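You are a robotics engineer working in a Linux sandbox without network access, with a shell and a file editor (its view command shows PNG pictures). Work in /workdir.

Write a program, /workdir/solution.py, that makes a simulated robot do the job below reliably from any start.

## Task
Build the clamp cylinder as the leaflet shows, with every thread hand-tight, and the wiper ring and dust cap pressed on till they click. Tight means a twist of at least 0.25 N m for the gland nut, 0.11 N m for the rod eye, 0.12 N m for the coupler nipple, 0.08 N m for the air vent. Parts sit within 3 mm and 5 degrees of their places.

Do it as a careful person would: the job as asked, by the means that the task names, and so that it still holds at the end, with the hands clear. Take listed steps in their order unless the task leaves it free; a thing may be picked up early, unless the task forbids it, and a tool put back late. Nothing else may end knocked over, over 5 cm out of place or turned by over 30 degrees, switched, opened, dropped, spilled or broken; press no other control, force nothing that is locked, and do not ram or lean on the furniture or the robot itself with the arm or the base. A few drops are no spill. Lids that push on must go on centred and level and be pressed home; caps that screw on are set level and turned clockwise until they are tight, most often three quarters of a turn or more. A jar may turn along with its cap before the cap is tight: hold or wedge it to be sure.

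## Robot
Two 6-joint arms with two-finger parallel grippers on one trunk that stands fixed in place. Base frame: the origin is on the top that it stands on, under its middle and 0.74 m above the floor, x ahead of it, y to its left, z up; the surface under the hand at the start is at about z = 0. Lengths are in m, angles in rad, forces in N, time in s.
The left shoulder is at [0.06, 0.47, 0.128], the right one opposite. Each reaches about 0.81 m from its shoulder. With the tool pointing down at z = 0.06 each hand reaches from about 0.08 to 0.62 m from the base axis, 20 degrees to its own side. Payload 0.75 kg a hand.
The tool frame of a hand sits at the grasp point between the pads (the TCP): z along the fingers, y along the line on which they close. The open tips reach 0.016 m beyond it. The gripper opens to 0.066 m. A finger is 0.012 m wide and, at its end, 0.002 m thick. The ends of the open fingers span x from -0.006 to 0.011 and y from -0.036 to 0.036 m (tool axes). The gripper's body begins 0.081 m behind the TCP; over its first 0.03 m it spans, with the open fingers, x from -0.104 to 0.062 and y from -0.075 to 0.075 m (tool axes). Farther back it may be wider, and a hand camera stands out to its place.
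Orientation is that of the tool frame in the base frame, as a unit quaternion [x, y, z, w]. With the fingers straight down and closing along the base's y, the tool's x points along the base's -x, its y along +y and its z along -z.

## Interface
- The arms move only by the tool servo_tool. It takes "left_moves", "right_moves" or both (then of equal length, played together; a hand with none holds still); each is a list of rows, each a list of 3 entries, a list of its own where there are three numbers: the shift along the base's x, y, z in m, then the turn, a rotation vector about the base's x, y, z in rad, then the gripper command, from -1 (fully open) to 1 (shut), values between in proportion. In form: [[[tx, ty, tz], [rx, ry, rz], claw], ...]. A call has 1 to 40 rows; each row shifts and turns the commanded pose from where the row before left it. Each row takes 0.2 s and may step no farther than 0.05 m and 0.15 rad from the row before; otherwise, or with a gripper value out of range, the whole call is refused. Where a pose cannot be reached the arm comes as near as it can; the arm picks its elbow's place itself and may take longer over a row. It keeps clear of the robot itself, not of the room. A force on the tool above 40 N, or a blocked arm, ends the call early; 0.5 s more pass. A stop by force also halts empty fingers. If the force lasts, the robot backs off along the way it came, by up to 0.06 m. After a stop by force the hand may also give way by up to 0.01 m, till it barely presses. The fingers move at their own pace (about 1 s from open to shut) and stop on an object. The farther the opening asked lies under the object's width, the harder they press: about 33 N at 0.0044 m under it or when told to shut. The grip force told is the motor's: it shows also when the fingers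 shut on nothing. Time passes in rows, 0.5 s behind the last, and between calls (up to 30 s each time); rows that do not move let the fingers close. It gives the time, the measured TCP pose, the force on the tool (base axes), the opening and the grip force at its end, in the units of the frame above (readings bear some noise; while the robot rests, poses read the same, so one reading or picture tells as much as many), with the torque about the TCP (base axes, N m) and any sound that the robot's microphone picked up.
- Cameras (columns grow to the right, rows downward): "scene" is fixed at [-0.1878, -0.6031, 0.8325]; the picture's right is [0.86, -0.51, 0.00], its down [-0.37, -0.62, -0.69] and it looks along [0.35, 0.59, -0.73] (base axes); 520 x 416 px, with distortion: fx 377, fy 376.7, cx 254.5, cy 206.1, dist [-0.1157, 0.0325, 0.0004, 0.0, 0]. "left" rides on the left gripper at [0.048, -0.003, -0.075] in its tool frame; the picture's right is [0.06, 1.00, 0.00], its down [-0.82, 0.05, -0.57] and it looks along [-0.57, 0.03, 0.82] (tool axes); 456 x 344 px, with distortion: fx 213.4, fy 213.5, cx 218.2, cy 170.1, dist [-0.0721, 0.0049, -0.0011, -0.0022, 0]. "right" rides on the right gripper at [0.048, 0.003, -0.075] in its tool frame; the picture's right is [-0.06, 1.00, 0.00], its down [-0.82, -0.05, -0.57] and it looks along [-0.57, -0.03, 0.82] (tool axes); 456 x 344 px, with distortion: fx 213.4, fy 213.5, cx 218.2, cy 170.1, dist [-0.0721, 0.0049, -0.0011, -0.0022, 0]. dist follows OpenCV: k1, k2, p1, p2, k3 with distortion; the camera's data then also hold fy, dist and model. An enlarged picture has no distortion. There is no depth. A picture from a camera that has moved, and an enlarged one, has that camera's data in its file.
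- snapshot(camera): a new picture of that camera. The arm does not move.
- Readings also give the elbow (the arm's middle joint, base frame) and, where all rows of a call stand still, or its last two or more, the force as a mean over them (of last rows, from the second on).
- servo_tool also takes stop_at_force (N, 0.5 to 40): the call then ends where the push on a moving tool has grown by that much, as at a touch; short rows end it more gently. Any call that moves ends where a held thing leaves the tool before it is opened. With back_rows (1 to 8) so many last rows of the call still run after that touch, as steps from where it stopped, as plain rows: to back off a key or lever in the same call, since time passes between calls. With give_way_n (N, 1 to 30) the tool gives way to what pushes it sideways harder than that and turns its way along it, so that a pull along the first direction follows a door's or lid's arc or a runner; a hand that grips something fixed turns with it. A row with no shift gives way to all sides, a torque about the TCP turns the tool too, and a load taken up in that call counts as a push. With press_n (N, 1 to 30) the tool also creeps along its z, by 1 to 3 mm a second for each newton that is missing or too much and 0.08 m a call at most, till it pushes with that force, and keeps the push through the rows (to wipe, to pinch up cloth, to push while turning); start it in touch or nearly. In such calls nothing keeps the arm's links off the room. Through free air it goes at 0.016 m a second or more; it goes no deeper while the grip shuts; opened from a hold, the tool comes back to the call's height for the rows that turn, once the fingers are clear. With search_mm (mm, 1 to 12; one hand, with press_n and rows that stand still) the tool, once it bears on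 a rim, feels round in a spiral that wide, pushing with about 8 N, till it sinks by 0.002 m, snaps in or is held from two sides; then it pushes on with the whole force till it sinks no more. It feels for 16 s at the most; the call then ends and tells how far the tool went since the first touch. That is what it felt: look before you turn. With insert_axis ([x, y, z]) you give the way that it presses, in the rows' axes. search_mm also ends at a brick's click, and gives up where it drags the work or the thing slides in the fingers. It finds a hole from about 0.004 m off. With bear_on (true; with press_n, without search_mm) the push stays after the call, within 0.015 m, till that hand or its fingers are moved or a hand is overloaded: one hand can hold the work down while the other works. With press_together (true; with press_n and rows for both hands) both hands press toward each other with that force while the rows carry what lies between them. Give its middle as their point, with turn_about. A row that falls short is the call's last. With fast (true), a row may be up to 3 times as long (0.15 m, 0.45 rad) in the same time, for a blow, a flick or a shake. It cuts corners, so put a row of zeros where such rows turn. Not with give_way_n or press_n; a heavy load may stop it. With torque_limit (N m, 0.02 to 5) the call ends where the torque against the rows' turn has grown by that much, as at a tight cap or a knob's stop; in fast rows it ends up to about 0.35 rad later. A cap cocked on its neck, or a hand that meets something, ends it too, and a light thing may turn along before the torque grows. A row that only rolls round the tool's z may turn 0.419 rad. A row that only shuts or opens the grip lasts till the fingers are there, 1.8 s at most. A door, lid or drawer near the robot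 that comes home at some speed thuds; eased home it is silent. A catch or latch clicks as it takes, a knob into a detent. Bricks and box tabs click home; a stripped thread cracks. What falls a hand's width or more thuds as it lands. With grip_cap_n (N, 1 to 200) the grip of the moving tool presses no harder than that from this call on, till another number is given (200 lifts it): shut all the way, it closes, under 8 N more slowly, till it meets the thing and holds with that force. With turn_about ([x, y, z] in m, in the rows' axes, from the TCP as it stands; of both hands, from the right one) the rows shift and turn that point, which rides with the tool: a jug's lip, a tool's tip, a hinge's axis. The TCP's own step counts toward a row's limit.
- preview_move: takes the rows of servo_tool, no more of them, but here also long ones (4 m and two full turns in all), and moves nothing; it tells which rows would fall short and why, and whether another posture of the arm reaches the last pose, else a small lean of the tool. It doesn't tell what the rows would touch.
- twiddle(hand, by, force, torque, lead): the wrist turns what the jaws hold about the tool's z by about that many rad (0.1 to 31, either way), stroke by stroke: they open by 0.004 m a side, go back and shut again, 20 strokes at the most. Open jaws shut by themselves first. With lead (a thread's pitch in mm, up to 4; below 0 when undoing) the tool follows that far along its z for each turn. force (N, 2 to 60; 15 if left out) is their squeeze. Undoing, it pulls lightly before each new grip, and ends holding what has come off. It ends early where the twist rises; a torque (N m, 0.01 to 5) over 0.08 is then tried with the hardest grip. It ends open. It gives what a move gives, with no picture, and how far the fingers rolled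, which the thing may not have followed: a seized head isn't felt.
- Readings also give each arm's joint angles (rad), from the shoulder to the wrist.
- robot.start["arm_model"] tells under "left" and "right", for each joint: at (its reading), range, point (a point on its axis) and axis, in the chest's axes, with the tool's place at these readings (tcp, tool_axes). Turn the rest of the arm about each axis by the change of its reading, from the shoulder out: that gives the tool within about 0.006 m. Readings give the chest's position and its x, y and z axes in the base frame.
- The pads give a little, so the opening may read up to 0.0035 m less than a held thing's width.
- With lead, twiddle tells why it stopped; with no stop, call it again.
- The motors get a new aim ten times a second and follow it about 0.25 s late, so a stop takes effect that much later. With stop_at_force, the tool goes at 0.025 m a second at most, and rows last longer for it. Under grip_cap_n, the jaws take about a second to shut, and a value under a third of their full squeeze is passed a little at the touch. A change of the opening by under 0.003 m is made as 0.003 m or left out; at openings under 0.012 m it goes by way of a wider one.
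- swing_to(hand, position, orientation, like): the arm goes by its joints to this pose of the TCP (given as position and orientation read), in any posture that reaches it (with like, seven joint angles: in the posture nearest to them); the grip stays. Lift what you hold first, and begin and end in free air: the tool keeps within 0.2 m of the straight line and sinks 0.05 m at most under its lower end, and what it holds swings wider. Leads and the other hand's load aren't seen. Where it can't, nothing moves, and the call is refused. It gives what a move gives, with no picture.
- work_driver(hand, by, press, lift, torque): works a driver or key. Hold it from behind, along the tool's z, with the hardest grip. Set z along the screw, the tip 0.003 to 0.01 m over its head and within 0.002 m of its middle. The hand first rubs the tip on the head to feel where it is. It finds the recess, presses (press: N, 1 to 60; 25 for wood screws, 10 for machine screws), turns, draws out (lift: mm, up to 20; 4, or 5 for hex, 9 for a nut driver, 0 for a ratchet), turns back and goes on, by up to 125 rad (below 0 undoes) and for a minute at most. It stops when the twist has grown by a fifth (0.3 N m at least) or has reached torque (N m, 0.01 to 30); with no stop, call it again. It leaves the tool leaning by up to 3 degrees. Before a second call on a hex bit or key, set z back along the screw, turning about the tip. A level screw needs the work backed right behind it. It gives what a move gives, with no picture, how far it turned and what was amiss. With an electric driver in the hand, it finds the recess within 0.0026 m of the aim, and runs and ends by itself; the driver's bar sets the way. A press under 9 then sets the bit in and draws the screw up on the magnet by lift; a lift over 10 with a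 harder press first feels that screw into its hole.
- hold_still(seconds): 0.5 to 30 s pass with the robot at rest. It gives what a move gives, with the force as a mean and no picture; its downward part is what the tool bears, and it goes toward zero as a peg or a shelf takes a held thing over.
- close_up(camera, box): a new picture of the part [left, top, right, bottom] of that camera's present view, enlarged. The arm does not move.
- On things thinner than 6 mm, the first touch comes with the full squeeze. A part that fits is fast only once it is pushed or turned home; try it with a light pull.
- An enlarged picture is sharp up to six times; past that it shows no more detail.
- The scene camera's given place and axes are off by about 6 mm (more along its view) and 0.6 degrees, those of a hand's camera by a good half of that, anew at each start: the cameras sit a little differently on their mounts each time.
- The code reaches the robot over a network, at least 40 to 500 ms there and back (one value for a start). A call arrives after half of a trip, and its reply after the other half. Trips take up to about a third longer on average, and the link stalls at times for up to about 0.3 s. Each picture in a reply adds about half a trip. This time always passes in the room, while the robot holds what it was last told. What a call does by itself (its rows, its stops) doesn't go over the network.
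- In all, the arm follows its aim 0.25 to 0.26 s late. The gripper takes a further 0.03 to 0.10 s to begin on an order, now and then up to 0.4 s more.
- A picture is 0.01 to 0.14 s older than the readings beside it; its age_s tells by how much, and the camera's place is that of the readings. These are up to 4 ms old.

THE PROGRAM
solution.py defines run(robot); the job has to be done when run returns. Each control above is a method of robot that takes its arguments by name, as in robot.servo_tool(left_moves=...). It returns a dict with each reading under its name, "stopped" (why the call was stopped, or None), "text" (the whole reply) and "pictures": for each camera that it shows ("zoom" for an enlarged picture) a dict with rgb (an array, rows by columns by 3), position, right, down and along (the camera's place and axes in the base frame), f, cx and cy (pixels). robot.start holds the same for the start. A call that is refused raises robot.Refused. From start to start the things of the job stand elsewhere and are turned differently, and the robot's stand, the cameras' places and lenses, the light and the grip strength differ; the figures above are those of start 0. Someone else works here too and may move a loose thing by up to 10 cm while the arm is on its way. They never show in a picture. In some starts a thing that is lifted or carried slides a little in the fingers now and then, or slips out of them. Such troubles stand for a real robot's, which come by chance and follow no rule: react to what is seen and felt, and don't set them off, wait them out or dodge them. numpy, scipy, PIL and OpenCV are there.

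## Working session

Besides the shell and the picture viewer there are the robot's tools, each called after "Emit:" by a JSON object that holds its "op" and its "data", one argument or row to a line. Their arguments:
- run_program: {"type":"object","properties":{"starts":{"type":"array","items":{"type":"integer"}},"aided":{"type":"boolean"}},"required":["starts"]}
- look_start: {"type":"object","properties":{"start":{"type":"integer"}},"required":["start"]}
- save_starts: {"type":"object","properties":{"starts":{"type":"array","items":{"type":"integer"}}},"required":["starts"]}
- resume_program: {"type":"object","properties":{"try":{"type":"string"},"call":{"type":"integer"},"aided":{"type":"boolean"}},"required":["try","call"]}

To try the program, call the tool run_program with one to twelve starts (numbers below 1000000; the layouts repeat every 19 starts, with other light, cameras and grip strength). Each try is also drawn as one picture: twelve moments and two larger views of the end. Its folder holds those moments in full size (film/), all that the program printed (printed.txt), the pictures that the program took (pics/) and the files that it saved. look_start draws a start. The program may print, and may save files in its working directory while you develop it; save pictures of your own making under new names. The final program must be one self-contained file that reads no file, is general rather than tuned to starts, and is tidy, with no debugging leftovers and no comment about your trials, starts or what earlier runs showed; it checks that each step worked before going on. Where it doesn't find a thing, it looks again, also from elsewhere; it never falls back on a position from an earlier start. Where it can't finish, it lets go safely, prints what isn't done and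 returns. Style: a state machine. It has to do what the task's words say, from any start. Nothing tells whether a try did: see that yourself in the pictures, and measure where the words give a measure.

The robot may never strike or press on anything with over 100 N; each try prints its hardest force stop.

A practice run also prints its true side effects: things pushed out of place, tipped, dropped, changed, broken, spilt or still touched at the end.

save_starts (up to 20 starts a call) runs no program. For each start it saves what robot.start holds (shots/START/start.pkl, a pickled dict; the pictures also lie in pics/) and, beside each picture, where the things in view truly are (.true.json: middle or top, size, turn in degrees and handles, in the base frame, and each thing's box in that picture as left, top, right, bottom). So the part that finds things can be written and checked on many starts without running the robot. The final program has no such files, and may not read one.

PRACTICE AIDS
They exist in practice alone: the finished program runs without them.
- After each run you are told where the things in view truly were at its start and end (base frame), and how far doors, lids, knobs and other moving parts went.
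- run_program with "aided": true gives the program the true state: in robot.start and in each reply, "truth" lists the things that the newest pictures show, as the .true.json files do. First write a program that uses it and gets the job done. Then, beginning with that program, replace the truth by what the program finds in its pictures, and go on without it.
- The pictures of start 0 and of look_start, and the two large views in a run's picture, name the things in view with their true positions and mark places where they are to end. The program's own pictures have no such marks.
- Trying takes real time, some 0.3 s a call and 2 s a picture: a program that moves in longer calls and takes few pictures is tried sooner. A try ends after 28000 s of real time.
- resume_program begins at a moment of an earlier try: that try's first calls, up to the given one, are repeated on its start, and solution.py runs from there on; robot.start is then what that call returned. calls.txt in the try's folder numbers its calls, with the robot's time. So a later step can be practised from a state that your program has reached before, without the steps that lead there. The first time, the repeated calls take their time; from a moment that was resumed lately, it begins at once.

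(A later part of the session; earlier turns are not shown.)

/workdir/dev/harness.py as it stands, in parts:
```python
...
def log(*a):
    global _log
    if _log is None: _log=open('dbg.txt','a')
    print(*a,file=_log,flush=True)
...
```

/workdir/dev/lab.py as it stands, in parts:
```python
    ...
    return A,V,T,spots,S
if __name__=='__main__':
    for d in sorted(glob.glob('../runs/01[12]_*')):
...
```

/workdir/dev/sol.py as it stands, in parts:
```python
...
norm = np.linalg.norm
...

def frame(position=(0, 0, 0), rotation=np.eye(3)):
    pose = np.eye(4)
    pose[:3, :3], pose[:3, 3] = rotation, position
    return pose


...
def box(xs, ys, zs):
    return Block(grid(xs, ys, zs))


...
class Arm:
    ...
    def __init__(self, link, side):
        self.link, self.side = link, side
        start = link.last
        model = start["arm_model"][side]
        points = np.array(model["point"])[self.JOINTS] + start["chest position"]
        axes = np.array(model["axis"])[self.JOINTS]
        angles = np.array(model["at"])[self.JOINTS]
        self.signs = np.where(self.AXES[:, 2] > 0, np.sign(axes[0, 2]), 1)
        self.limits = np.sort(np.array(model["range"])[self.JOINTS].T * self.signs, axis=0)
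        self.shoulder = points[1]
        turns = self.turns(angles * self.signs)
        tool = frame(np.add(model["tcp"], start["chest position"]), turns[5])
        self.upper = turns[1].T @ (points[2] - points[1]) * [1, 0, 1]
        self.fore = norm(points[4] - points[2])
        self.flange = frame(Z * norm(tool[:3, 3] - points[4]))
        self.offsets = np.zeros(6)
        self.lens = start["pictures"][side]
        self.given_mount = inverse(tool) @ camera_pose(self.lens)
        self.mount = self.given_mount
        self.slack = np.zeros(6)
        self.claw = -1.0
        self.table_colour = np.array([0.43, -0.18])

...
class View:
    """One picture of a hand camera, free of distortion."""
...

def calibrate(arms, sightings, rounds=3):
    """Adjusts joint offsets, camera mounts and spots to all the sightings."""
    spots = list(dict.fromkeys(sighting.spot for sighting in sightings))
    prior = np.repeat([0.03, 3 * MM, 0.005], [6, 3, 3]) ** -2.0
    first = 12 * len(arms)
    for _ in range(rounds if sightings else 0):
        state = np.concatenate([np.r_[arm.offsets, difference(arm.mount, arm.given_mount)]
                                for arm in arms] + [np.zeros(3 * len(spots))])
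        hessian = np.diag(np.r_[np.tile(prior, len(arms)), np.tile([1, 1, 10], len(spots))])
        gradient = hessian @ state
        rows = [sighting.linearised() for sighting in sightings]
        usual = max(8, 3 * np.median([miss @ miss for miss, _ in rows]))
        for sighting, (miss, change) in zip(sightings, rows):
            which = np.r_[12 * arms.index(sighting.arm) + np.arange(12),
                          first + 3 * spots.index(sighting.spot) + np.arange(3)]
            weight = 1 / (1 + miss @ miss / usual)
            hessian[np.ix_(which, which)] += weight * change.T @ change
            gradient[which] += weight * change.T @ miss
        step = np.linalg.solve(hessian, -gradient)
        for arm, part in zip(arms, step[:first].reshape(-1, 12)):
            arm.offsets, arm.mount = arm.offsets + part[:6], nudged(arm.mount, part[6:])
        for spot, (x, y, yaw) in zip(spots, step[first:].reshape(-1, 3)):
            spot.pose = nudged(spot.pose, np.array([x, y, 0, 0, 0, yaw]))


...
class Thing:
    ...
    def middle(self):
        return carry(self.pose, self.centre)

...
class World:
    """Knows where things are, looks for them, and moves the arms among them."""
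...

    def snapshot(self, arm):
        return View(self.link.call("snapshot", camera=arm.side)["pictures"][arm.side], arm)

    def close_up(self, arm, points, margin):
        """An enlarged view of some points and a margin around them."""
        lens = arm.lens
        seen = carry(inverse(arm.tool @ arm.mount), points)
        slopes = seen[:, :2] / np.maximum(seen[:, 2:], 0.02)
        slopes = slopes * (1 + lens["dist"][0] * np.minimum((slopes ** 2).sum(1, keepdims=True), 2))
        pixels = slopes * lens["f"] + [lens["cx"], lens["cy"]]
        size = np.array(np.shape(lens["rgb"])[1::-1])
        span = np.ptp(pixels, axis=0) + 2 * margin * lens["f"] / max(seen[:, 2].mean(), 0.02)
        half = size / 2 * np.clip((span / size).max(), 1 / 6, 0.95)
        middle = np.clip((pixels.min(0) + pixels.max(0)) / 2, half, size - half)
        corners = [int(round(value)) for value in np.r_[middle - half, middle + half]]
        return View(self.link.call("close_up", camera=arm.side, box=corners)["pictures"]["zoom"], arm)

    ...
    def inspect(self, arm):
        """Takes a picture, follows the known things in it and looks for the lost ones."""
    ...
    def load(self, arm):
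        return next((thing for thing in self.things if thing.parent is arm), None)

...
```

Emit:
{"op": "run_program", "data": {
  "starts": [9,21,24,26,27,31,33,35]
}}

```text
start 9: the program ran to its end; ended at 226 s after 202 calls; force stops 0; side effects: none; picture: runs/044_start9/film.png
truly, at the start (base frame, m): cylinder body middle [0.252, 0.004, 0.056], turned 139.0 degrees; piston rod middle [0.253, 0.194, 0.08], turned -160.0 degrees; stop tube middle [0.31, 0.168, 0.015], turned -113.0 degrees; return spring middle [0.221, 0.441, 0.027], turned 87.0 degrees; guide bush middle [0.162, 0.14, 0.011], turned 156.0 degrees; rod seal middle [0.363, 0.127, 0.004], turned 114.0 degrees; coupler nipple middle [0.042, -0.081, 0.011], turned 0.0 degrees; air vent middle [0.163, -0.313, 0.009], turned -154.0 degrees; dust cap middle [0.267, -0.279, 0.011], turned 172.0 degrees; gland nut middle [0.317, -0.152, 0.02], turned -37.0 degrees; wiper ring middle [0.263, -0.367, 0.006], turned 65.0 degrees; rod eye middle [0.336, -0.276, 0.011], turned -19.0 degrees; leaflet middle [0.503, 0.3, 0.133], turned -90.0 degrees; fitting holder middle [0.1, -0.175, 0.01], turned -90.0 degrees
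truly, at the end (base frame, m): cylinder body middle [0.252, 0.004, 0.056], turned 139.0 degrees; piston rod middle [0.253, 0.194, 0.08], turned -160.0 degrees; stop tube middle [0.31, 0.168, 0.015], turned -113.0 degrees; return spring middle [0.221, 0.441, 0.027], turned 87.0 degrees; guide bush middle [0.162, 0.14, 0.011], turned 156.0 degrees; coupler nipple middle [0.042, -0.081, 0.011], turned 0.0 degrees; air vent middle [0.163, -0.313, 0.009], turned -154.0 degrees; dust cap middle [0.267, -0.279, 0.011], turned 172.0 degrees; gland nut middle [0.317, -0.152, 0.02], turned -37.0 degrees; wiper ring middle [0.263, -0.367, 0.006], turned 65.0 degrees; rod eye middle [0.336, -0.276, 0.011], turned -19.0 degrees; fitting holder middle [0.1, -0.175, 0.01], turned -90.0 degrees; leaflet middle [0.503, 0.3, 0.133], turned -90.0 degrees

start 21: the program ran to its end; ended at 226 s after 211 calls; force stops 0; side effects: none; picture: runs/044_start21/film.png
truly, at the start (base frame, m): cylinder body middle [0.125, -0.046, 0.056], turned -103.0 degrees; piston rod middle [0.064, 0.305, 0.08], turned -123.0 degrees; stop tube middle [0.289, 0.328, 0.015], turned -139.0 degrees; return spring middle [0.208, 0.27, 0.027], turned -102.0 degrees; guide bush middle [0.316, 0.149, 0.011], turned 169.0 degrees; rod seal middle [0.219, 0.007, 0.004], turned 9.0 degrees; coupler nipple middle [0.318, -0.021, 0.011], turned -120.0 degrees; air vent middle [0.211, -0.284, 0.009], turned -71.0 degrees; dust cap middle [0.101, -0.336, 0.011], turned -80.0 degrees; gland nut middle [0.386, -0.252, 0.02], turned 179.0 degrees; wiper ring middle [0.255, -0.088, 0.006], turned -62.0 degrees; rod eye middle [0.021, -0.238, 0.011], turned 21.0 degrees; leaflet middle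 [0.507, 0.202, 0.133], turned -88.0 degrees; fitting holder middle [0.1, -0.225, 0.01], turned -90.0 degrees
truly, at the end (base frame, m): cylinder body middle [0.125, -0.046, 0.056], turned -103.0 degrees; piston rod middle [0.064, 0.305, 0.08], turned -123.0 degrees; stop tube middle [0.289, 0.328, 0.015], turned -139.0 degrees; return spring middle [0.208, 0.27, 0.027], turned -102.0 degrees; guide bush middle [0.316, 0.149, 0.011], turned 169.0 degrees; rod seal middle [0.219, 0.007, 0.004], turned 9.0 degrees; coupler nipple middle [0.318, -0.021, 0.011], turned -120.0 degrees; air vent middle [0.211, -0.284, 0.009], turned -71.0 degrees; dust cap middle [0.101, -0.336, 0.011], turned -80.0 degrees; gland nut middle [0.386, -0.252, 0.02], turned 179.0 degrees; wiper ring middle [0.255, -0.088, 0.006], turned -62.0 degrees; rod eye middle [0.021, -0.238, 0.011], turned 21.0 degrees; fitting holder middle [0.1, -0.225, 0.01], turned -90.0 degrees; leaflet middle [0.507, 0.202, 0.133], turned -88.0 degrees

start 24: the program ran to its end; ended at 229 s after 205 calls; force stops 0; side effects: none; picture: runs/044_start24/film.png
truly, at the start (base frame, m): cylinder body middle [0.011, 0.162, 0.056], turned 91.0 degrees; piston rod middle [0.141, -0.067, 0.08], turned 33.0 degrees; stop tube middle [0.246, 0.298, 0.015], turned 112.0 degrees; return spring middle [0.114, 0.132, 0.027], turned -107.0 degrees; guide bush middle [0.259, 0.187, 0.011], turned 72.0 degrees; rod seal middle [0.191, 0.067, 0.004], turned 56.0 degrees; coupler nipple middle [0.267, -0.365, 0.011], turned 154.0 degrees; air vent middle [0.207, -0.365, 0.009], turned -77.0 degrees; dust cap middle [0.206, -0.08, 0.011], turned -141.0 degrees; gland nut middle [0.304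, -0.148, 0.02], turned 95.0 degrees; wiper ring middle [0.015, -0.226, 0.006], turned 162.0 degrees; rod eye middle [0.221, -0.225, 0.011], turned 90.0 degrees; leaflet middle [0.479, 0.089, 0.133], turned -97.0 degrees; fitting holder middle [0.1, -0.225, 0.01], turned -90.0 degrees
truly, at the end (base frame, m): cylinder body middle [0.011, 0.162, 0.056], turned 91.0 degrees; piston rod middle [0.141, -0.067, 0.08], turned 33.0 degrees; stop tube middle [0.246, 0.298, 0.015], turned 112.0 degrees; return spring middle [0.114, 0.132, 0.027], turned -107.0 degrees; guide bush middle [0.259, 0.187, 0.011], turned 72.0 degrees; rod seal middle [0.191, 0.067, 0.004], turned 56.0 degrees; coupler nipple middle [0.267, -0.365, 0.011], turned 154.0 degrees; air vent middle [0.207, -0.365, 0.009], turned -77.0 degrees; dust cap middle [0.206, -0.08, 0.011], turned -141.0 degrees; gland nut middle [0.304, -0.148, 0.02], turned 95.0 degrees; wiper ring middle [0.015, -0.226, 0.006], turned 162.0 degrees; rod eye middle [0.221, -0.225, 0.011], turned 90.0 degrees; leaflet middle [0.479, 0.089, 0.133], turned -97.0 degrees

start 26: the program ran to its end; ended at 192 s after 218 calls; force stops 0; side effects: none; picture: runs/044_start26/film.png
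truly, at the start (base frame, m): cylinder body middle [0.186, -0.061, 0.056], turned -104.0 degrees; piston rod middle [0.272, 0.357, 0.08], turned 119.0 degrees; stop tube middle [0.16, 0.339, 0.015], turned 101.0 degrees; return spring middle [0.1, 0.261, 0.027], turned 24.0 degrees; guide bush middle [0.265, 0.161, 0.011], turned 42.0 degrees; rod seal middle [0.134, 0.094, 0.004], turned -10.0 degrees; coupler nipple middle [0.252, -0.191, 0.011], turned -166.0 degrees; air vent middle [0.214, -0.216, 0.009], turned 73.0 degrees; dust cap middle [0.085, -0.055, 0.011], turned -147.0 degrees; gland nut middle [0.292, -0.079, 0.02], turned -81.0 degrees; wiper ring middle [0.131, -0.334, 0.006], turned -141.0 degrees; rod eye middle [0.004, -0.151, 0.011], turned -95.0 degrees; leaflet middle [0.498, 0.169, 0.133], turned -94.0 degrees; fitting holder middle [0.1, -0.225, 0.01], turned -90.0 degrees
truly, at the end (base frame, m): cylinder body middle [0.186, -0.061, 0.056], turned -104.0 degrees; piston rod middle [0.272, 0.357, 0.08], turned 119.0 degrees; stop tube middle [0.16, 0.339, 0.015], turned 101.0 degrees; return spring middle [0.1, 0.261, 0.027], turned 24.0 degrees; guide bush middle [0.265, 0.161, 0.011], turned 42.0 degrees; rod seal middle [0.134, 0.094, 0.004], turned -10.0 degrees; coupler nipple middle [0.252, -0.191, 0.011], turned -166.0 degrees; air vent middle [0.214, -0.216, 0.009], turned 73.0 degrees; dust cap middle [0.085, -0.055, 0.011], turned -147.0 degrees; gland nut middle [0.292, -0.079, 0.02], turned -81.0 degrees; wiper ring middle [0.131, -0.334, 0.006], turned -141.0 degrees; rod eye middle [0.004, -0.151, 0.011], turned -95.0 degrees; fitting holder middle [0.1, -0.225, 0.01], turned -90.0 degrees; leaflet middle [0.498, 0.169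, 0.133], turned -94.0 degrees

start 27: the program ran to its end; ended at 110 s after 210 calls; force stops 0; side effects: none; picture: runs/044_start27/film.png
truly, at the start (base frame, m): cylinder body middle [0.072, 0.209, 0.056], turned -118.0 degrees; piston rod middle [0.185, 0.173, 0.08], turned 6.0 degrees; stop tube middle [0.363, 0.08, 0.015], turned 110.0 degrees; return spring middle [0.289, 0.327, 0.027], turned 108.0 degrees; guide bush middle [0.201, 0.289, 0.011], turned -7.0 degrees; rod seal middle [0.252, 0.126, 0.004], turned 21.0 degrees; coupler nipple middle [0.292, -0.177, 0.011], turned 103.0 degrees; air vent middle [0.239, -0.22, 0.009], turned -103.0 degrees; dust cap middle [0.159, 0.05, 0.011], turned -138.0 degrees; gland nut middle [0.165, -0.05, 0.02], turned -95.0 degrees; wiper ring middle [0.362, -0.179, 0.006], turned -91.0 degrees; rod eye middle [0.035, -0.144, 0.011], turned 164.0 degrees; leaflet middle [0.463, 0.33, 0.133], turned -91.0 degrees
truly, at the end (base frame, m): cylinder body middle [0.072, 0.209, 0.056], turned -118.0 degrees; piston rod middle [0.185, 0.173, 0.08], turned 6.0 degrees; stop tube middle [0.363, 0.08, 0.015], turned 110.0 degrees; return spring middle [0.289, 0.327, 0.027], turned 108.0 degrees; guide bush middle [0.201, 0.289, 0.011], turned -7.0 degrees; rod seal middle [0.252, 0.126, 0.004], turned 21.0 degrees; coupler nipple middle [0.292, -0.177, 0.011], turned 103.0 degrees; air vent middle [0.239, -0.22, 0.009], turned -103.0 degrees; dust cap middle [0.159, 0.05, 0.011], turned -138.0 degrees; gland nut middle [0.165, -0.05, 0.02], turned -95.0 degrees; wiper ring middle [0.362, -0.179, 0.006], turned -91.0 degrees; rod eye middle [0.035, -0.144, 0.011], turned 164.0 degrees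; leaflet middle [0.463, 0.33, 0.133], turned -91.0 degrees; fitting holder middle [0.1, -0.175, 0.01], turned -90.0 degrees

start 31: the program ran to its end; ended at 125 s after 203 calls; force stops 0; side effects: none; picture: runs/044_start31/film.png
truly, at the start (base frame, m): cylinder body middle [0.128, -0.014, 0.056], turned -97.0 degrees; piston rod middle [0.282, -0.133, 0.08], turned 56.0 degrees; stop tube middle [0.318, 0.03, 0.015], turned -104.0 degrees; return spring middle [0.145, 0.223, 0.027], turned -163.0 degrees; guide bush middle [0.056, 0.257, 0.011], turned 128.0 degrees; rod seal middle [0.247, 0.088, 0.004], turned -54.0 degrees; coupler nipple middle [0.038, -0.087, 0.011], turned 79.0 degrees; air vent middle [0.143, -0.192, 0.009], turned 30.0 degrees; dust cap middle [-0.046, -0.316, 0.011], turned -22.0 degrees; gland nut middle [0.232, 0.011, 0.02], turned -53.0 degrees; wiper ring middle [0.282, -0.233, 0.006], turned -9.0 degrees; rod eye middle [-0.045, -0.238, 0.011], turned 103.0 degrees; leaflet middle [0.461, 0.135, 0.133], turned -90.0 degrees; fitting holder middle [0.05, -0.275, 0.01], turned -90.0 degrees
truly, at the end (base frame, m): cylinder body middle [0.128, -0.014, 0.056], turned -97.0 degrees; piston rod middle [0.282, -0.133, 0.08], turned 56.0 degrees; stop tube middle [0.318, 0.03, 0.015], turned -104.0 degrees; return spring middle [0.145, 0.223, 0.027], turned -163.0 degrees; guide bush middle [0.056, 0.257, 0.011], turned 128.0 degrees; rod seal middle [0.247, 0.088, 0.004], turned -54.0 degrees; coupler nipple middle [0.038, -0.087, 0.011], turned 79.0 degrees; air vent middle [0.143, -0.192, 0.009], turned 30.0 degrees; dust cap middle [-0.046, -0.316, 0.011], turned -22.0 degrees; gland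 nut middle [0.232, 0.011, 0.02], turned -53.0 degrees; wiper ring middle [0.282, -0.233, 0.006], turned -9.0 degrees; rod eye middle [-0.045, -0.238, 0.011], turned 103.0 degrees; fitting holder middle [0.05, -0.275, 0.01], turned -90.0 degrees; leaflet middle [0.461, 0.135, 0.133], turned -90.0 degrees

start 33: the program ran to its end; ended at 203 s after 213 calls; force stops 0; side effects: none; picture: runs/044_start33/film.png
truly, at the start (base frame, m): cylinder body middle [0.272, 0.081, 0.056], turned 158.0 degrees; piston rod middle [0.297, -0.066, 0.08], turned 75.0 degrees; stop tube middle [0.178, 0.282, 0.015], turned 148.0 degrees; return spring middle [0.316, 0.212, 0.027], turned 153.0 degrees; guide bush middle [0.119, 0.187, 0.011], turned -7.0 degrees; rod seal middle [0.164, 0.354, 0.004], turned 88.0 degrees; coupler nipple middle [0.008, -0.275, 0.011], turned -107.0 degrees; air vent middle [0.088, -0.08, 0.009], turned 7.0 degrees; dust cap middle [0.133, -0.067, 0.011], turned 21.0 degrees; gland nut middle [0.246, -0.206, 0.02], turned 146.0 degrees; wiper ring middle [0.14, 0.001, 0.006], turned -73.0 degrees; rod eye middle [0.219, -0.311, 0.011], turned -75.0 degrees; leaflet middle [0.51, 0.231, 0.133], turned -94.0 degrees; fitting holder middle [0.1, -0.225, 0.01], turned -90.0 degrees
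truly, at the end (base frame, m): cylinder body middle [0.272, 0.081, 0.056], turned 158.0 degrees; piston rod middle [0.297, -0.066, 0.08], turned 75.0 degrees; stop tube middle [0.178, 0.282, 0.015], turned 148.0 degrees; return spring middle [0.316, 0.212, 0.027], turned 153.0 degrees; guide bush middle [0.119, 0.187, 0.011], turned -7.0 degrees; rod seal middle [0.164, 0.354, 0.004], turned 88.0 degrees; coupler nipple middle [0.008, -0.275, 0.011], turned -107.0 degrees; air vent middle [0.088, -0.08, 0.009], turned 7.0 degrees; dust cap middle [0.133, -0.067, 0.011], turned 21.0 degrees; gland nut middle [0.246, -0.206, 0.02], turned 146.0 degrees; wiper ring middle [0.14, 0.001, 0.006], turned -73.0 degrees; rod eye middle [0.219, -0.311, 0.011], turned -75.0 degrees; fitting holder middle [0.1, -0.225, 0.01], turned -90.0 degrees; leaflet middle [0.51, 0.231, 0.133], turned -94.0 degrees

start 35: the program ran to its end; ended at 119 s after 191 calls; force stops 0; side effects: none; picture: runs/044_start35/film.png
truly, at the start (base frame, m): cylinder body middle [0.204, 0.225, 0.056], turned 91.0 degrees; piston rod middle [0.068, 0.28, 0.08], turned -121.0 degrees; stop tube middle [0.058, 0.072, 0.015], turned 32.0 degrees; return spring middle [0.263, 0.403, 0.027], turned 37.0 degrees; guide bush middle [0.339, 0.229, 0.011], turned -172.0 degrees; rod seal middle [0.086, 0.179, 0.004], turned -53.0 degrees; coupler nipple middle [0.166, -0.37, 0.011], turned -94.0 degrees; air vent middle [0.277, -0.068, 0.009], turned -30.0 degrees; dust cap middle [0.382, -0.137, 0.011], turned -15.0 degrees; gland nut middle [0.174, 0.065, 0.02], turned 116.0 degrees; wiper ring middle [0.004, -0.19, 0.006], turned -59.0 degrees; rod eye middle [0.34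, 0.038, 0.011], turned -67.0 degrees; leaflet middle [0.501, 0.219, 0.133], turned -94.0 degrees
truly, at the end (base frame, m): cylinder body middle [0.204, 0.225, 0.056], turned 91.0 degrees; piston rod middle [0.068, 0.28, 0.08], turned -121.0 degrees; stop tube middle [0.058, 0.072, 0.015], turned 32.0 degrees; return spring middle [0.263, 0.403, 0.027], turned 37.0 degrees; guide bush middle [0.339, 0.229, 0.011], turned -172.0 degrees; rod seal middle [0.086, 0.179, 0.004], turned -53.0 degrees; coupler nipple middle [0.166, -0.37, 0.011], turned -94.0 degrees; air vent middle [0.277, -0.068, 0.009], turned -30.0 degrees; gland nut middle [0.174, 0.065, 0.02], turned 116.0 degrees; wiper ring middle [0.004, -0.19, 0.006], turned -59.0 degrees; rod eye middle [0.34, 0.038, 0.011], turned -67.0 degrees; fitting holder middle [0.1, -0.175, 0.01], turned -90.0 degrees; leaflet middle [0.501, 0.219, 0.133], turned -94.0 degrees
```

```bash
cd /workdir/dev; grep -n "def views" -A16 lab.py | head -30; cat > rep.py <<'E'
"""offline replay of collected surveys"""
import sol,glob,json,time,sys,pickle
from sol import *
import harness
from harness import mm
def truth(d):
    k=int(d.split('start')[-1])%19;T={}
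    for f in sorted(glob.glob(f'/workdir/shots/{k}/pics/*.true.json')):
        j=json.load(open(f))
        for t in (j if isinstance(j,list) else j.get('things',j)): T.setdefault(t['name'],t)
    return T
class Rep:
    class Refused(Exception): pass
    def __init__(s,L): s.start=L[0][3];s.n=0;s.nz=0
    def snapshot(s,camera): return s.cur
    def close_up(s,camera,box):
        s.nz+=1;p=s.cur['pictures'][camera];c=np.array([box[0]+box[2],box[1]+box[3]])/2
        def cost(z):
            b=z[0];return norm(np.array([b[0]+b[2],b[1]+b[3]])/2-c)/(b[2]-b[0])+.3*abs(np.log((b[2]-b[0])/(box[2]-box[0])))
        if s.zooms:
            z=min(s.zooms,key=cost)
            if cost(z)<.55: return z[1]
        v=View(p,s.w.arms[camera=='right']);k=456/(box[2]-box[0])
        M=np.array([[k,0,-k*box[0]],[0,k,-k*box[1]]],float)
        return dict(s.cur,pictures={'zoom':dict({k:p[k] for k in('position','right','down','along')},rgb=cv2.warpAffine(v.rgb,M,(456,344),flags=cv2.INTER_CUBIC),f=v.f*k,cx=(v.middle[0]-box[0])*k,cy=(v.middle[1]-box[1])*k)})
def replay(d,each=None):
    L=harness.load(d);r=Rep(L);w=r.w=World(r);V=[]
    for i,(n,name,a,e) in enumerate(L):
        w.link.last.update(e)
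        if name=='snapshot' and len(V)<18:
            r.cur=e;r.n=n;r.zooms=[]
            for x in L[i+1:]:
                if x[1]!='close_up': break
                r.zooms.append((x[2]['box'],x[3]))
            V.append(w.inspect(w.arms[a['camera']=='right']))
            if each: each(w,V[-1])
    return w,V,r
def report(d,w):
    T=truth(d);o=[]
    for t in w.things:
        if t.name not in T: continue
        tr=np.array((T[t.name].get('middle') or T[t.name].get('top'))[:2])
        o.append(t.name.split()[-1][:4]+(':LOST' if t.pose is None else f"{'!!!' if norm(t.middle[:2]-tr)>.015 else ':'}{norm(t.middle[:2]-tr)*1e3:.0f}/{getattr(t,'trust',0):.2f}"))
    return ' '.join(o)
if __name__=='__main__':
    for d in sys.argv[1:]:
        t=time.time();w,V,r=replay(d);print(d[-11:],r.nz,'zooms',len(w.sightings),'sightings',round(time.time()-t),'s',report(d,w),flush=True)
E
python3 -c "
import rep;print(rep.truth('start9')['rod eye'])"; ls -d ../runs/044* | xargs -n4 -P2 python3 rep.py
```

```text
8:def views(d):
9-    L=load(d);lk=Link(types.SimpleNamespace(start=L[0][3]));A={s:Arm(lk,s) for s in('left','right')};V=[];T={}
10-    for n,name,a,r in L:
11-        lk.last.update(r)
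12-        for t in r.get('truth',[]): T.setdefault(t['name'],t)
13-        if name in('snapshot','close_up') and a['camera']!='scene':
14-            v=View(r['pictures'][a['camera'] if name=='snapshot' else 'zoom'],A[a['camera']]);v.n=n;v.zoom=name=='close_up';V.append(v)
15-    return list(A.values()),V,{n:true_pose(n,t) for n,t in T.items()}
16-def draw(v,bodies,sc=2,im=None,col=(0,255,0),others=()):
17-    if im is None: im=cv2.resize(v.rgb[:,:,::-1].copy(),None,fx=sc,fy=sc,interpolation=cv2.INTER_CUBIC)
18-    for sh,P in bodies:
19-        for u in v.outline(sh,P,others)[1]: cv2.circle(im,tuple(np.round(((u+.5)*sc-.5)*16).astype(int)),14,col,-1,cv2.LINE_AA,4)
20-    return im
21-def tile(ims,c,f='/tmp/a.png'):
22-    ims=list(ims);ims+=[ims[0]*0]*(-len(ims)%c);cv2.imwrite(f,np.vstack([np.hstack(ims[i:i+c]) for i in range(0,len(ims),c)]))
23-def cal(d):
24-    A,V,T=views(d);spots={n:Spot(P.copy()) for n,P in T.items()}
{'name': 'rod eye', 'centre': [0.336, -0.276, 0.011], 'size': [0.034, 0.024, 0.052], 'yaw': -19.0, 'tilt': 97, 'foot_top_z': [-0.004, 0.026], 'box': [-38, 72, -22, 92]}Traceback (most recent call last):
  File "/workdir/dev/rep.py", line 47, in <module>
    t=time.time();w,V,r=replay(d);print(d[-11:],r.nz,'zooms',len(w.sightings),'sightings',round(time.time()-t),'s',report(d,w),flush=True)
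                                                                                                                   ~~~~~~^^^^^
  File "/workdir/dev/rep.py", line 42, in report
    tr=np.array((T[t.name].get('middle') or T[t.name].get('top'))[:2])
                ~~~~~~~~~~~~~~~~~~~~~~~~~~~~~~~~~~~~~~~~~~~~~~~~~^^^^
TypeError: 'NoneType' object is not subscriptable
Traceback (most recent call last):
  File "/workdir/dev/rep.py", line 47, in <module>
    t=time.time();w,V,r=replay(d);print(d[-11:],r.nz,'zooms',len(w.sightings),'sightings',round(time.time()-t),'s',report(d,w),flush=True)
                                                                                                                   ~~~~~~^^^^^
  File "/workdir/dev/rep.py", line 42, in report
    tr=np.array((T[t.name].get('middle') or T[t.name].get('top'))[:2])
                ~~~~~~~~~~~~~~~~~~~~~~~~~~~~~~~~~~~~~~~~~~~~~~~~~^^^^
TypeError: 'NoneType' object is not subscriptable
```

```bash
cd /workdir; ls; wc -l src/*; cat src/80_job.py
```

```text
build.py
dev
mont.py
pics
runs
shots
solution.py
src
start0
   97 src/10_maths.py
  157 src/20_solids.py
   81 src/30_shapes.py
  301 src/40_arm.py
  192 src/50_view.py
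   63 src/55_calib.py
  164 src/60_things.py
  317 src/65_world.py
  221 src/70_plan.py
  329 src/80_job.py
 1922 total
# ---------------------------------------------------------------- the job

class Job:
    """The state machine.  A state is a method that returns the next state."""

    PATIENCE = 20       # grasps and troubles with one part before giving up

    def __init__(self, robot):
        self.world = World(robot)
        self.planner = Planner(self.world)
        self.todo = list(self.world.parts)
        self.arm, self.grasp, self.yaw = self.world.arms[0], None, 0.0
        self.mounts = False     # whether the present grasp is meant to mount the part
        self.levels = []        # the part's height each time the hand had it in its place
        self.fast = False       # whether the part has clicked or become tight
        self.efforts = 0

    def run(self, state=None):
        state = state or self.survey
        while state:
            try:
                state = state()
            except Trouble as trouble:
                print(f"{state.__name__}: {trouble}")
                self.efforts += 1
                state = self.recover if self.efforts < self.PATIENCE + 4 else \
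                    None if state == self.stop else self.stop
        print("Not done: " + ", ".join(map(str, self.todo)) if self.todo else "The cylinder is built.")

    @property
    def part(self):
        return self.todo[0]

    @property
    def height(self):
        """How high the foot of the part is above the table."""
        return self.part.pose[2, 3]

    @property
    def skew(self):
        """How far the rod eye has to turn clockwise to lie along the body; 0 for other parts."""
        angle = heading((inverse(self.world.base.pose) @ self.part.pose)[:3, 0])
        return (angle + 0.05) % PI - 0.05 if self.part.flats == 2 else 0

    # states

    def survey(self):
        self.world.survey()
        for thing in self.world.lost():
            if thing.pose is None:
                self.world.find(thing)
        return self.choose

    def choose(self):
        """Finds the next part and plans how to take it."""
        if not self.todo or self.efforts >= self.PATIENCE:
            return self.stop
        self.efforts += 1
        self.fast, self.levels = False, []
        self.locate(self.world.base)
        self.locate(self.part)
        self.grasp, self.mounts = self.planner.plan(self.part)
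        self.arm = self.grasp.arm
        return self.pick

    def pick(self):
        world, arm, part, grasp = self.world, self.arm, self.part, self.grasp
        self.planner.failed.append(grasp.tool)
        arm.aim_gap(grasp.gap)
        world.reach(arm, raised(grasp.tool, grasp.rise))
        self.look_at(part)
        moved = difference(part.pose, grasp.pose)
        if norm(moved[:3]) > 8 * MM or abs(moved[5]) > 0.2:
            self.planner.failed.pop()
            return self.choose
        self.grasp = Grasp(arm, part, part.pose, grasp.yaw + moved[5], grasp.lean, grasp.turn)
        self.grip(self.grasp)
        self.moved(arm.lift(40 * MM))
        self.look_at_load()
        self.planner.failed.pop()
        return self.insert if self.mounts else self.set_down

    def set_down(self):
        """Puts the part on the table for another grasp, turned if need be."""
        world, planner, arm, part = self.world, self.planner, self.arm, self.part
        _, cell, yaw = planner.stopover(self.grasp, part.local, planner.fitters(part))
        if cell is None:
            raise Trouble(f"no room to set the {part} down")
        world.reach(arm, raised(planner.laying(self.grasp, part.local, cell, yaw), 25 * MM))
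        self.look_at_load()
        goal = planner.laying(self.grasp, part.local, cell, yaw)
        self.descend(goal, (12 * MM, 5 * MM))
        arm.settle(raised(goal, 4 * MM), aside=3 * MM)
        for _ in range(5):
            before = arm.tool
            if before[2, 3] < goal[2, 3] - 0.5 * MM:
                break
            self.moved(arm.line(raised(before, -2 * MM)))
            if arm.tool[2, 3] > before[2, 3] - 0.5 * MM and before[2, 3] < goal[2, 3] + 1.5 * MM:
                break
        part.put_at(part.levelled(part.pose))
        planner.carries += not self.grasp.turn
        arm.set_gap(self.grasp.width + 16 * MM)
        self.moved(arm.lift(Grasp(arm, part, part.pose, yaw, self.grasp.lean - self.grasp.turn).rise))
        self.look_at(part)
        return self.choose

    def insert(self):
        """Brings the part over its place and lowers it past the rims on its way."""
        world, arm, part = self.world, self.arm, self.part
        self.locate(world.base)
        ease, self.yaw = self.planner.mounting(arm, part, part.local)
        if ease == -np.inf:
            return self.set_down
        world.reach(arm, self.aim(part.rims[0] + 12 * MM))
        self.look_at_load()
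        self.look_at(world.base)
        for rim in part.rims:
            if self.height > rim + 2 * MM:
                self.lower(rim + 4 * MM)
                arm.settle(self.aim(rim + 4 * MM), ahead=part.local[2, 3])
            if not self.lower(max(rim - 5 * MM, part.entry)) and self.height > rim - 1.5 * MM:
                arm.press(10, search_mm=4)
                arm.relax()
                if self.height > rim - 1.5 * MM:
                    raise Trouble(f"the {part} catches on its way")
        self.lower(part.entry)
        self.levels = [self.height]
        wobbles = norm(carry(part.local, [0 * Z, Z * part.waist])[:, :2], axis=1).max() > 2.5 * MM
        return self.let_go if part.torque and wobbles else self.fasten

    def fasten(self):
        if self.part.torque:
            return self.align if self.fast else self.screw
        return self.press if self.part.push or len(self.levels) > 1 else self.let_go

    def press(self):
        """Pushes the part home, harder and harder until it clicks."""
        arm, link = self.arm, self.world.link
        link.heard = ""
        for force in range(10, max(self.part.push, 10) + 5 * len(self.levels), 5):
            arm.press(min(force, 30), **({"search_mm": 4} if self.part.sinks else {}))
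            self.fast |= "snap" in link.heard or "click" in link.heard
            if self.fast:
                break
        arm.relax()
        return self.let_go

    def screw(self):
        """One stroke of the hand: brisk while the seat is far, slow near it, and at last by feel.

        It presses where the thread has yet to catch, and where the rod would turn along.
        """
        arm, part = self.arm, self.part
        start, stop = arm.q[5], None
        end = start + self.planner.free_roll(arm, arm.q, 1) - 0.15
        near = start + (self.height - part.seat - 1.2 * MM) / part.pitch * 2 * PI
        pressed = part.push or self.height > self.levels[0] - part.pitch
        while arm.q[5] < end - 0.1 and not stop:
            brisk = arm.q[5] < near - 0.3
            angle = (min(near, end) if brisk else end) - arm.q[5]
            options = {"press_n": max(3, part.push / (2 if brisk else 1))} if pressed else {}
            sink = 0 if pressed else angle / 2 / PI * part.pitch
            stop = arm.roll(angle, 0.14 if brisk else 0.06, sink, torque_limit=0.08 + part.torque / 2, **options)
        self.efforts += (arm.q[5] - start) / 2 / PI * part.pitch / (1.5 * MM)
        if stop and "torque" not in stop:
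            raise Trouble(stop)
        if stop:
            self.fast = self.tighten({"press_n": part.push} if part.push else {})
        if pressed:
            arm.relax()
        return self.align if self.fast else self.let_go

    def align(self):
        """Turns the eye, and the rod with it, on until it lies along the body."""
        angle = min(self.skew, self.planner.free_roll(self.arm, self.arm.q, 1))
        if angle > 0.02:
            self.moved(self.arm.roll(angle, 0.1))
        return self.let_go

    def let_go(self):
        arm, part, base = self.arm, self.part, self.world.base
        part.put_on(base, frame(part.port + Z * self.height, (inverse(base.pose) @ part.pose)[:3, :3]))
        base.put_at(base.pose)      # a new spot, since it may have slid
        arm.set_gap(part.width + (16 if part.flats else 8) * MM)
        self.moved(arm.lift(30 * MM))
        return self.check

    def check(self):
        """Looks whether the part is home.  If it may not be, the hand first turns back for a new grip."""
        world, arm, part = self.world, self.arm, self.part
        self.locate(world.base)
        self.hover(self.planner.seated(arm, part, part.torque and (not self.fast or self.skew > 0.05)))
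        base_shows = world.measure(arm, world.base)
        if not world.measure_mounted(arm, part):
            missing = part if base_shows else world.base
            if missing is not part or not (part.sinks and self.levels):
                missing.lose()
                raise Trouble(f"the {missing} is not in its place")
            part.local = frame(Z * part.seat)
        if self.height > part.seat + (15 if part.sinks else 2.5) * MM:
            self.fast = False
        elif self.skew < 0.05 and (self.fast or not (part.torque or part.clicks)):
            self.todo.pop(0)
            self.efforts = self.planner.carries = 0
            return self.choose
        self.efforts += 0.25 if part.torque else 2
        return self.regrip if self.efforts < self.PATIENCE else self.stop

    def regrip(self):
        """Takes the part anew where it sits."""
        grasp = self.planner.seated(self.arm, self.part)
        self.hover(grasp)
        self.grip(grasp)
        self.levels.append(self.height)
        return self.fasten

    def recover(self):
        """Frees the hand after a trouble and sees what has become of the part."""
        world, arm = self.world, self.arm
        part = world.load(arm)
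        if part and self.levels:
            return self.let_go
        if part and world.base.pose is not None:
            x, y, z = carry(inverse(world.base.pose), part.pose[:3, 3]) - part.port
            if np.hypot(x, y) < 5 * MM and z < (part.rims[0] if arm.gap < 5 * MM else part.entry + 2 * MM):
                self.levels = [self.height]
                return self.let_go
            if np.hypot(x, y) < 15 * MM and arm.gap > 5 * MM:
                self.moved(arm.lift(max(part.rims[0] - z, 0) + 5 * MM))
        if part and arm.gap > 5 * MM:
            self.moved(arm.lift(15 * MM))
            return self.insert if self.mounts and self.efforts % 4 and self.efforts < self.PATIENCE \
                else self.set_down
        if part:
            part.lose()
        arm.set_gap(arm.gap + 16 * MM * (arm.claw > 0))
        self.moved(arm.lift(30 * MM))
        return self.check if self.todo and self.part.parent is world.base else self.choose

    def stop(self):
        """Puts down what the hand still holds, and takes the hand clear."""
        arm, part = self.arm, self.world.load(self.arm)
        if part:
            arm.line(raised(arm.tool, -carry(part.pose, part.points)[:, 2].min()), stop_at_force=12)
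            part.put_at(part.pose)
            arm.set_gap(OPEN)
            arm.lift(50 * MM)
        self.world.park(arm)

    # what the states share

    def moved(self, stop):
        if stop:
            raise Trouble(stop)

    def locate(self, thing):
        if thing.pose is None and not self.world.find(thing):
            self.efforts += 3
            if thing is self.part:      # it may have fallen into its place
                thing.put_on(self.world.base, frame(thing.port + Z * thing.entry))
            raise Trouble(f"the {thing} is nowhere to be seen")

    def look_at(self, thing):
        if not self.world.measure(self.arm, thing):
            thing.lose()
            raise Trouble(f"the {thing} is not where it was")

    def look_at_load(self):
        if self.arm.gap < 5 * MM:
            raise Trouble(f"the {self.part} is not in the fingers")
        if not self.world.measure_held(self.arm, self.part):
            self.mounts = False

    def hover(self, grasp):
        """Brings the hand over a grasp, by a mere turn where that will do."""
        arm, goal = self.arm, raised(grasp.tool, 30 * MM)
        angle = arm.solve(grasp.tool)[5] - arm.q[5]
        if norm((arm.tool - goal)[:3, 3]) > 15 * MM or abs(angle) > 0.2 + self.planner.free_roll(arm, arm.q, np.sign(angle)):
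            self.world.reach(arm, goal)
        elif abs(angle) > 0.15:
            self.moved(arm.roll(angle, 0.4))

    def descend(self, goal, heights):
        """Lowers the hand in stages to some heights above a pose."""
        for height in heights:
            self.moved(self.arm.line(raised(goal, height)))
            if self.arm.tool[2, 3] > goal[2, 3] + height + 8 * MM:
                raise Trouble("something is in the hand's way")

    def grip(self, grasp):
        arm, part = self.arm, self.part
        above = arm.tool[2, 3] - grasp.tool[2, 3]
        self.descend(grasp.tool, [height for height in (14 * MM, 5 * MM) if height < above])
        aside = 1.2 * MM if part.torque and stands(part.pose) or part.parent else 2 * MM
        if not arm.settle(grasp.tool, aside, 1.2 * MM if grasp.tool[2, 3] < 22 * MM else aside):
            raise Trouble(f"the hand cannot get at the {part}")
        arm.set_gap(0, grip_cap_n=part.squeeze)
        if abs(arm.gap - grasp.width + 1.5 * MM) > 5 * MM:
            raise Trouble(f"the fingers did not close on the {part}")
        local = inverse(arm.tool) @ part.pose
        part.put_on(arm, frame(-Y * np.mean(part.between_pads(local))) @ local)

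    def aim(self, height):
        return self.planner.over_port(self.part, self.part.local, self.yaw, height)

    def lower(self, height):
        """Lowers the held part in short stages; tells whether it got that far."""
        stalls = 0
        while self.height > height + 1.2 * MM and stalls < 2:
            before = self.height
            way = min(before - height, 14 * MM)
            self.moved(self.arm.line(self.aim(before - way), 4 * MM))
            stalls = stalls + 1 if before - self.height < 0.3 * way else 0
        return stalls < 2

    def tighten(self, options):
        """Turns on in small steps, to well over the twist asked if the fingers hold; tells if it is tight."""
        arm, asked, twists = self.arm, self.part.torque, [0.0]
        for _ in range(13):
            self.moved(arm.roll(0.02, 0.1, **options))
            twists.append(arm.twist)
            if min(twists[-2] + 0.08, twists[-1]) > 1.7 * asked + WRIST_FRICTION + 0.04:
                break
        return np.convolve(twists, [0.5, 0.5]).max() > 1.3 * asked + WRIST_FRICTION


def run(robot):
    Job(robot).run()
```

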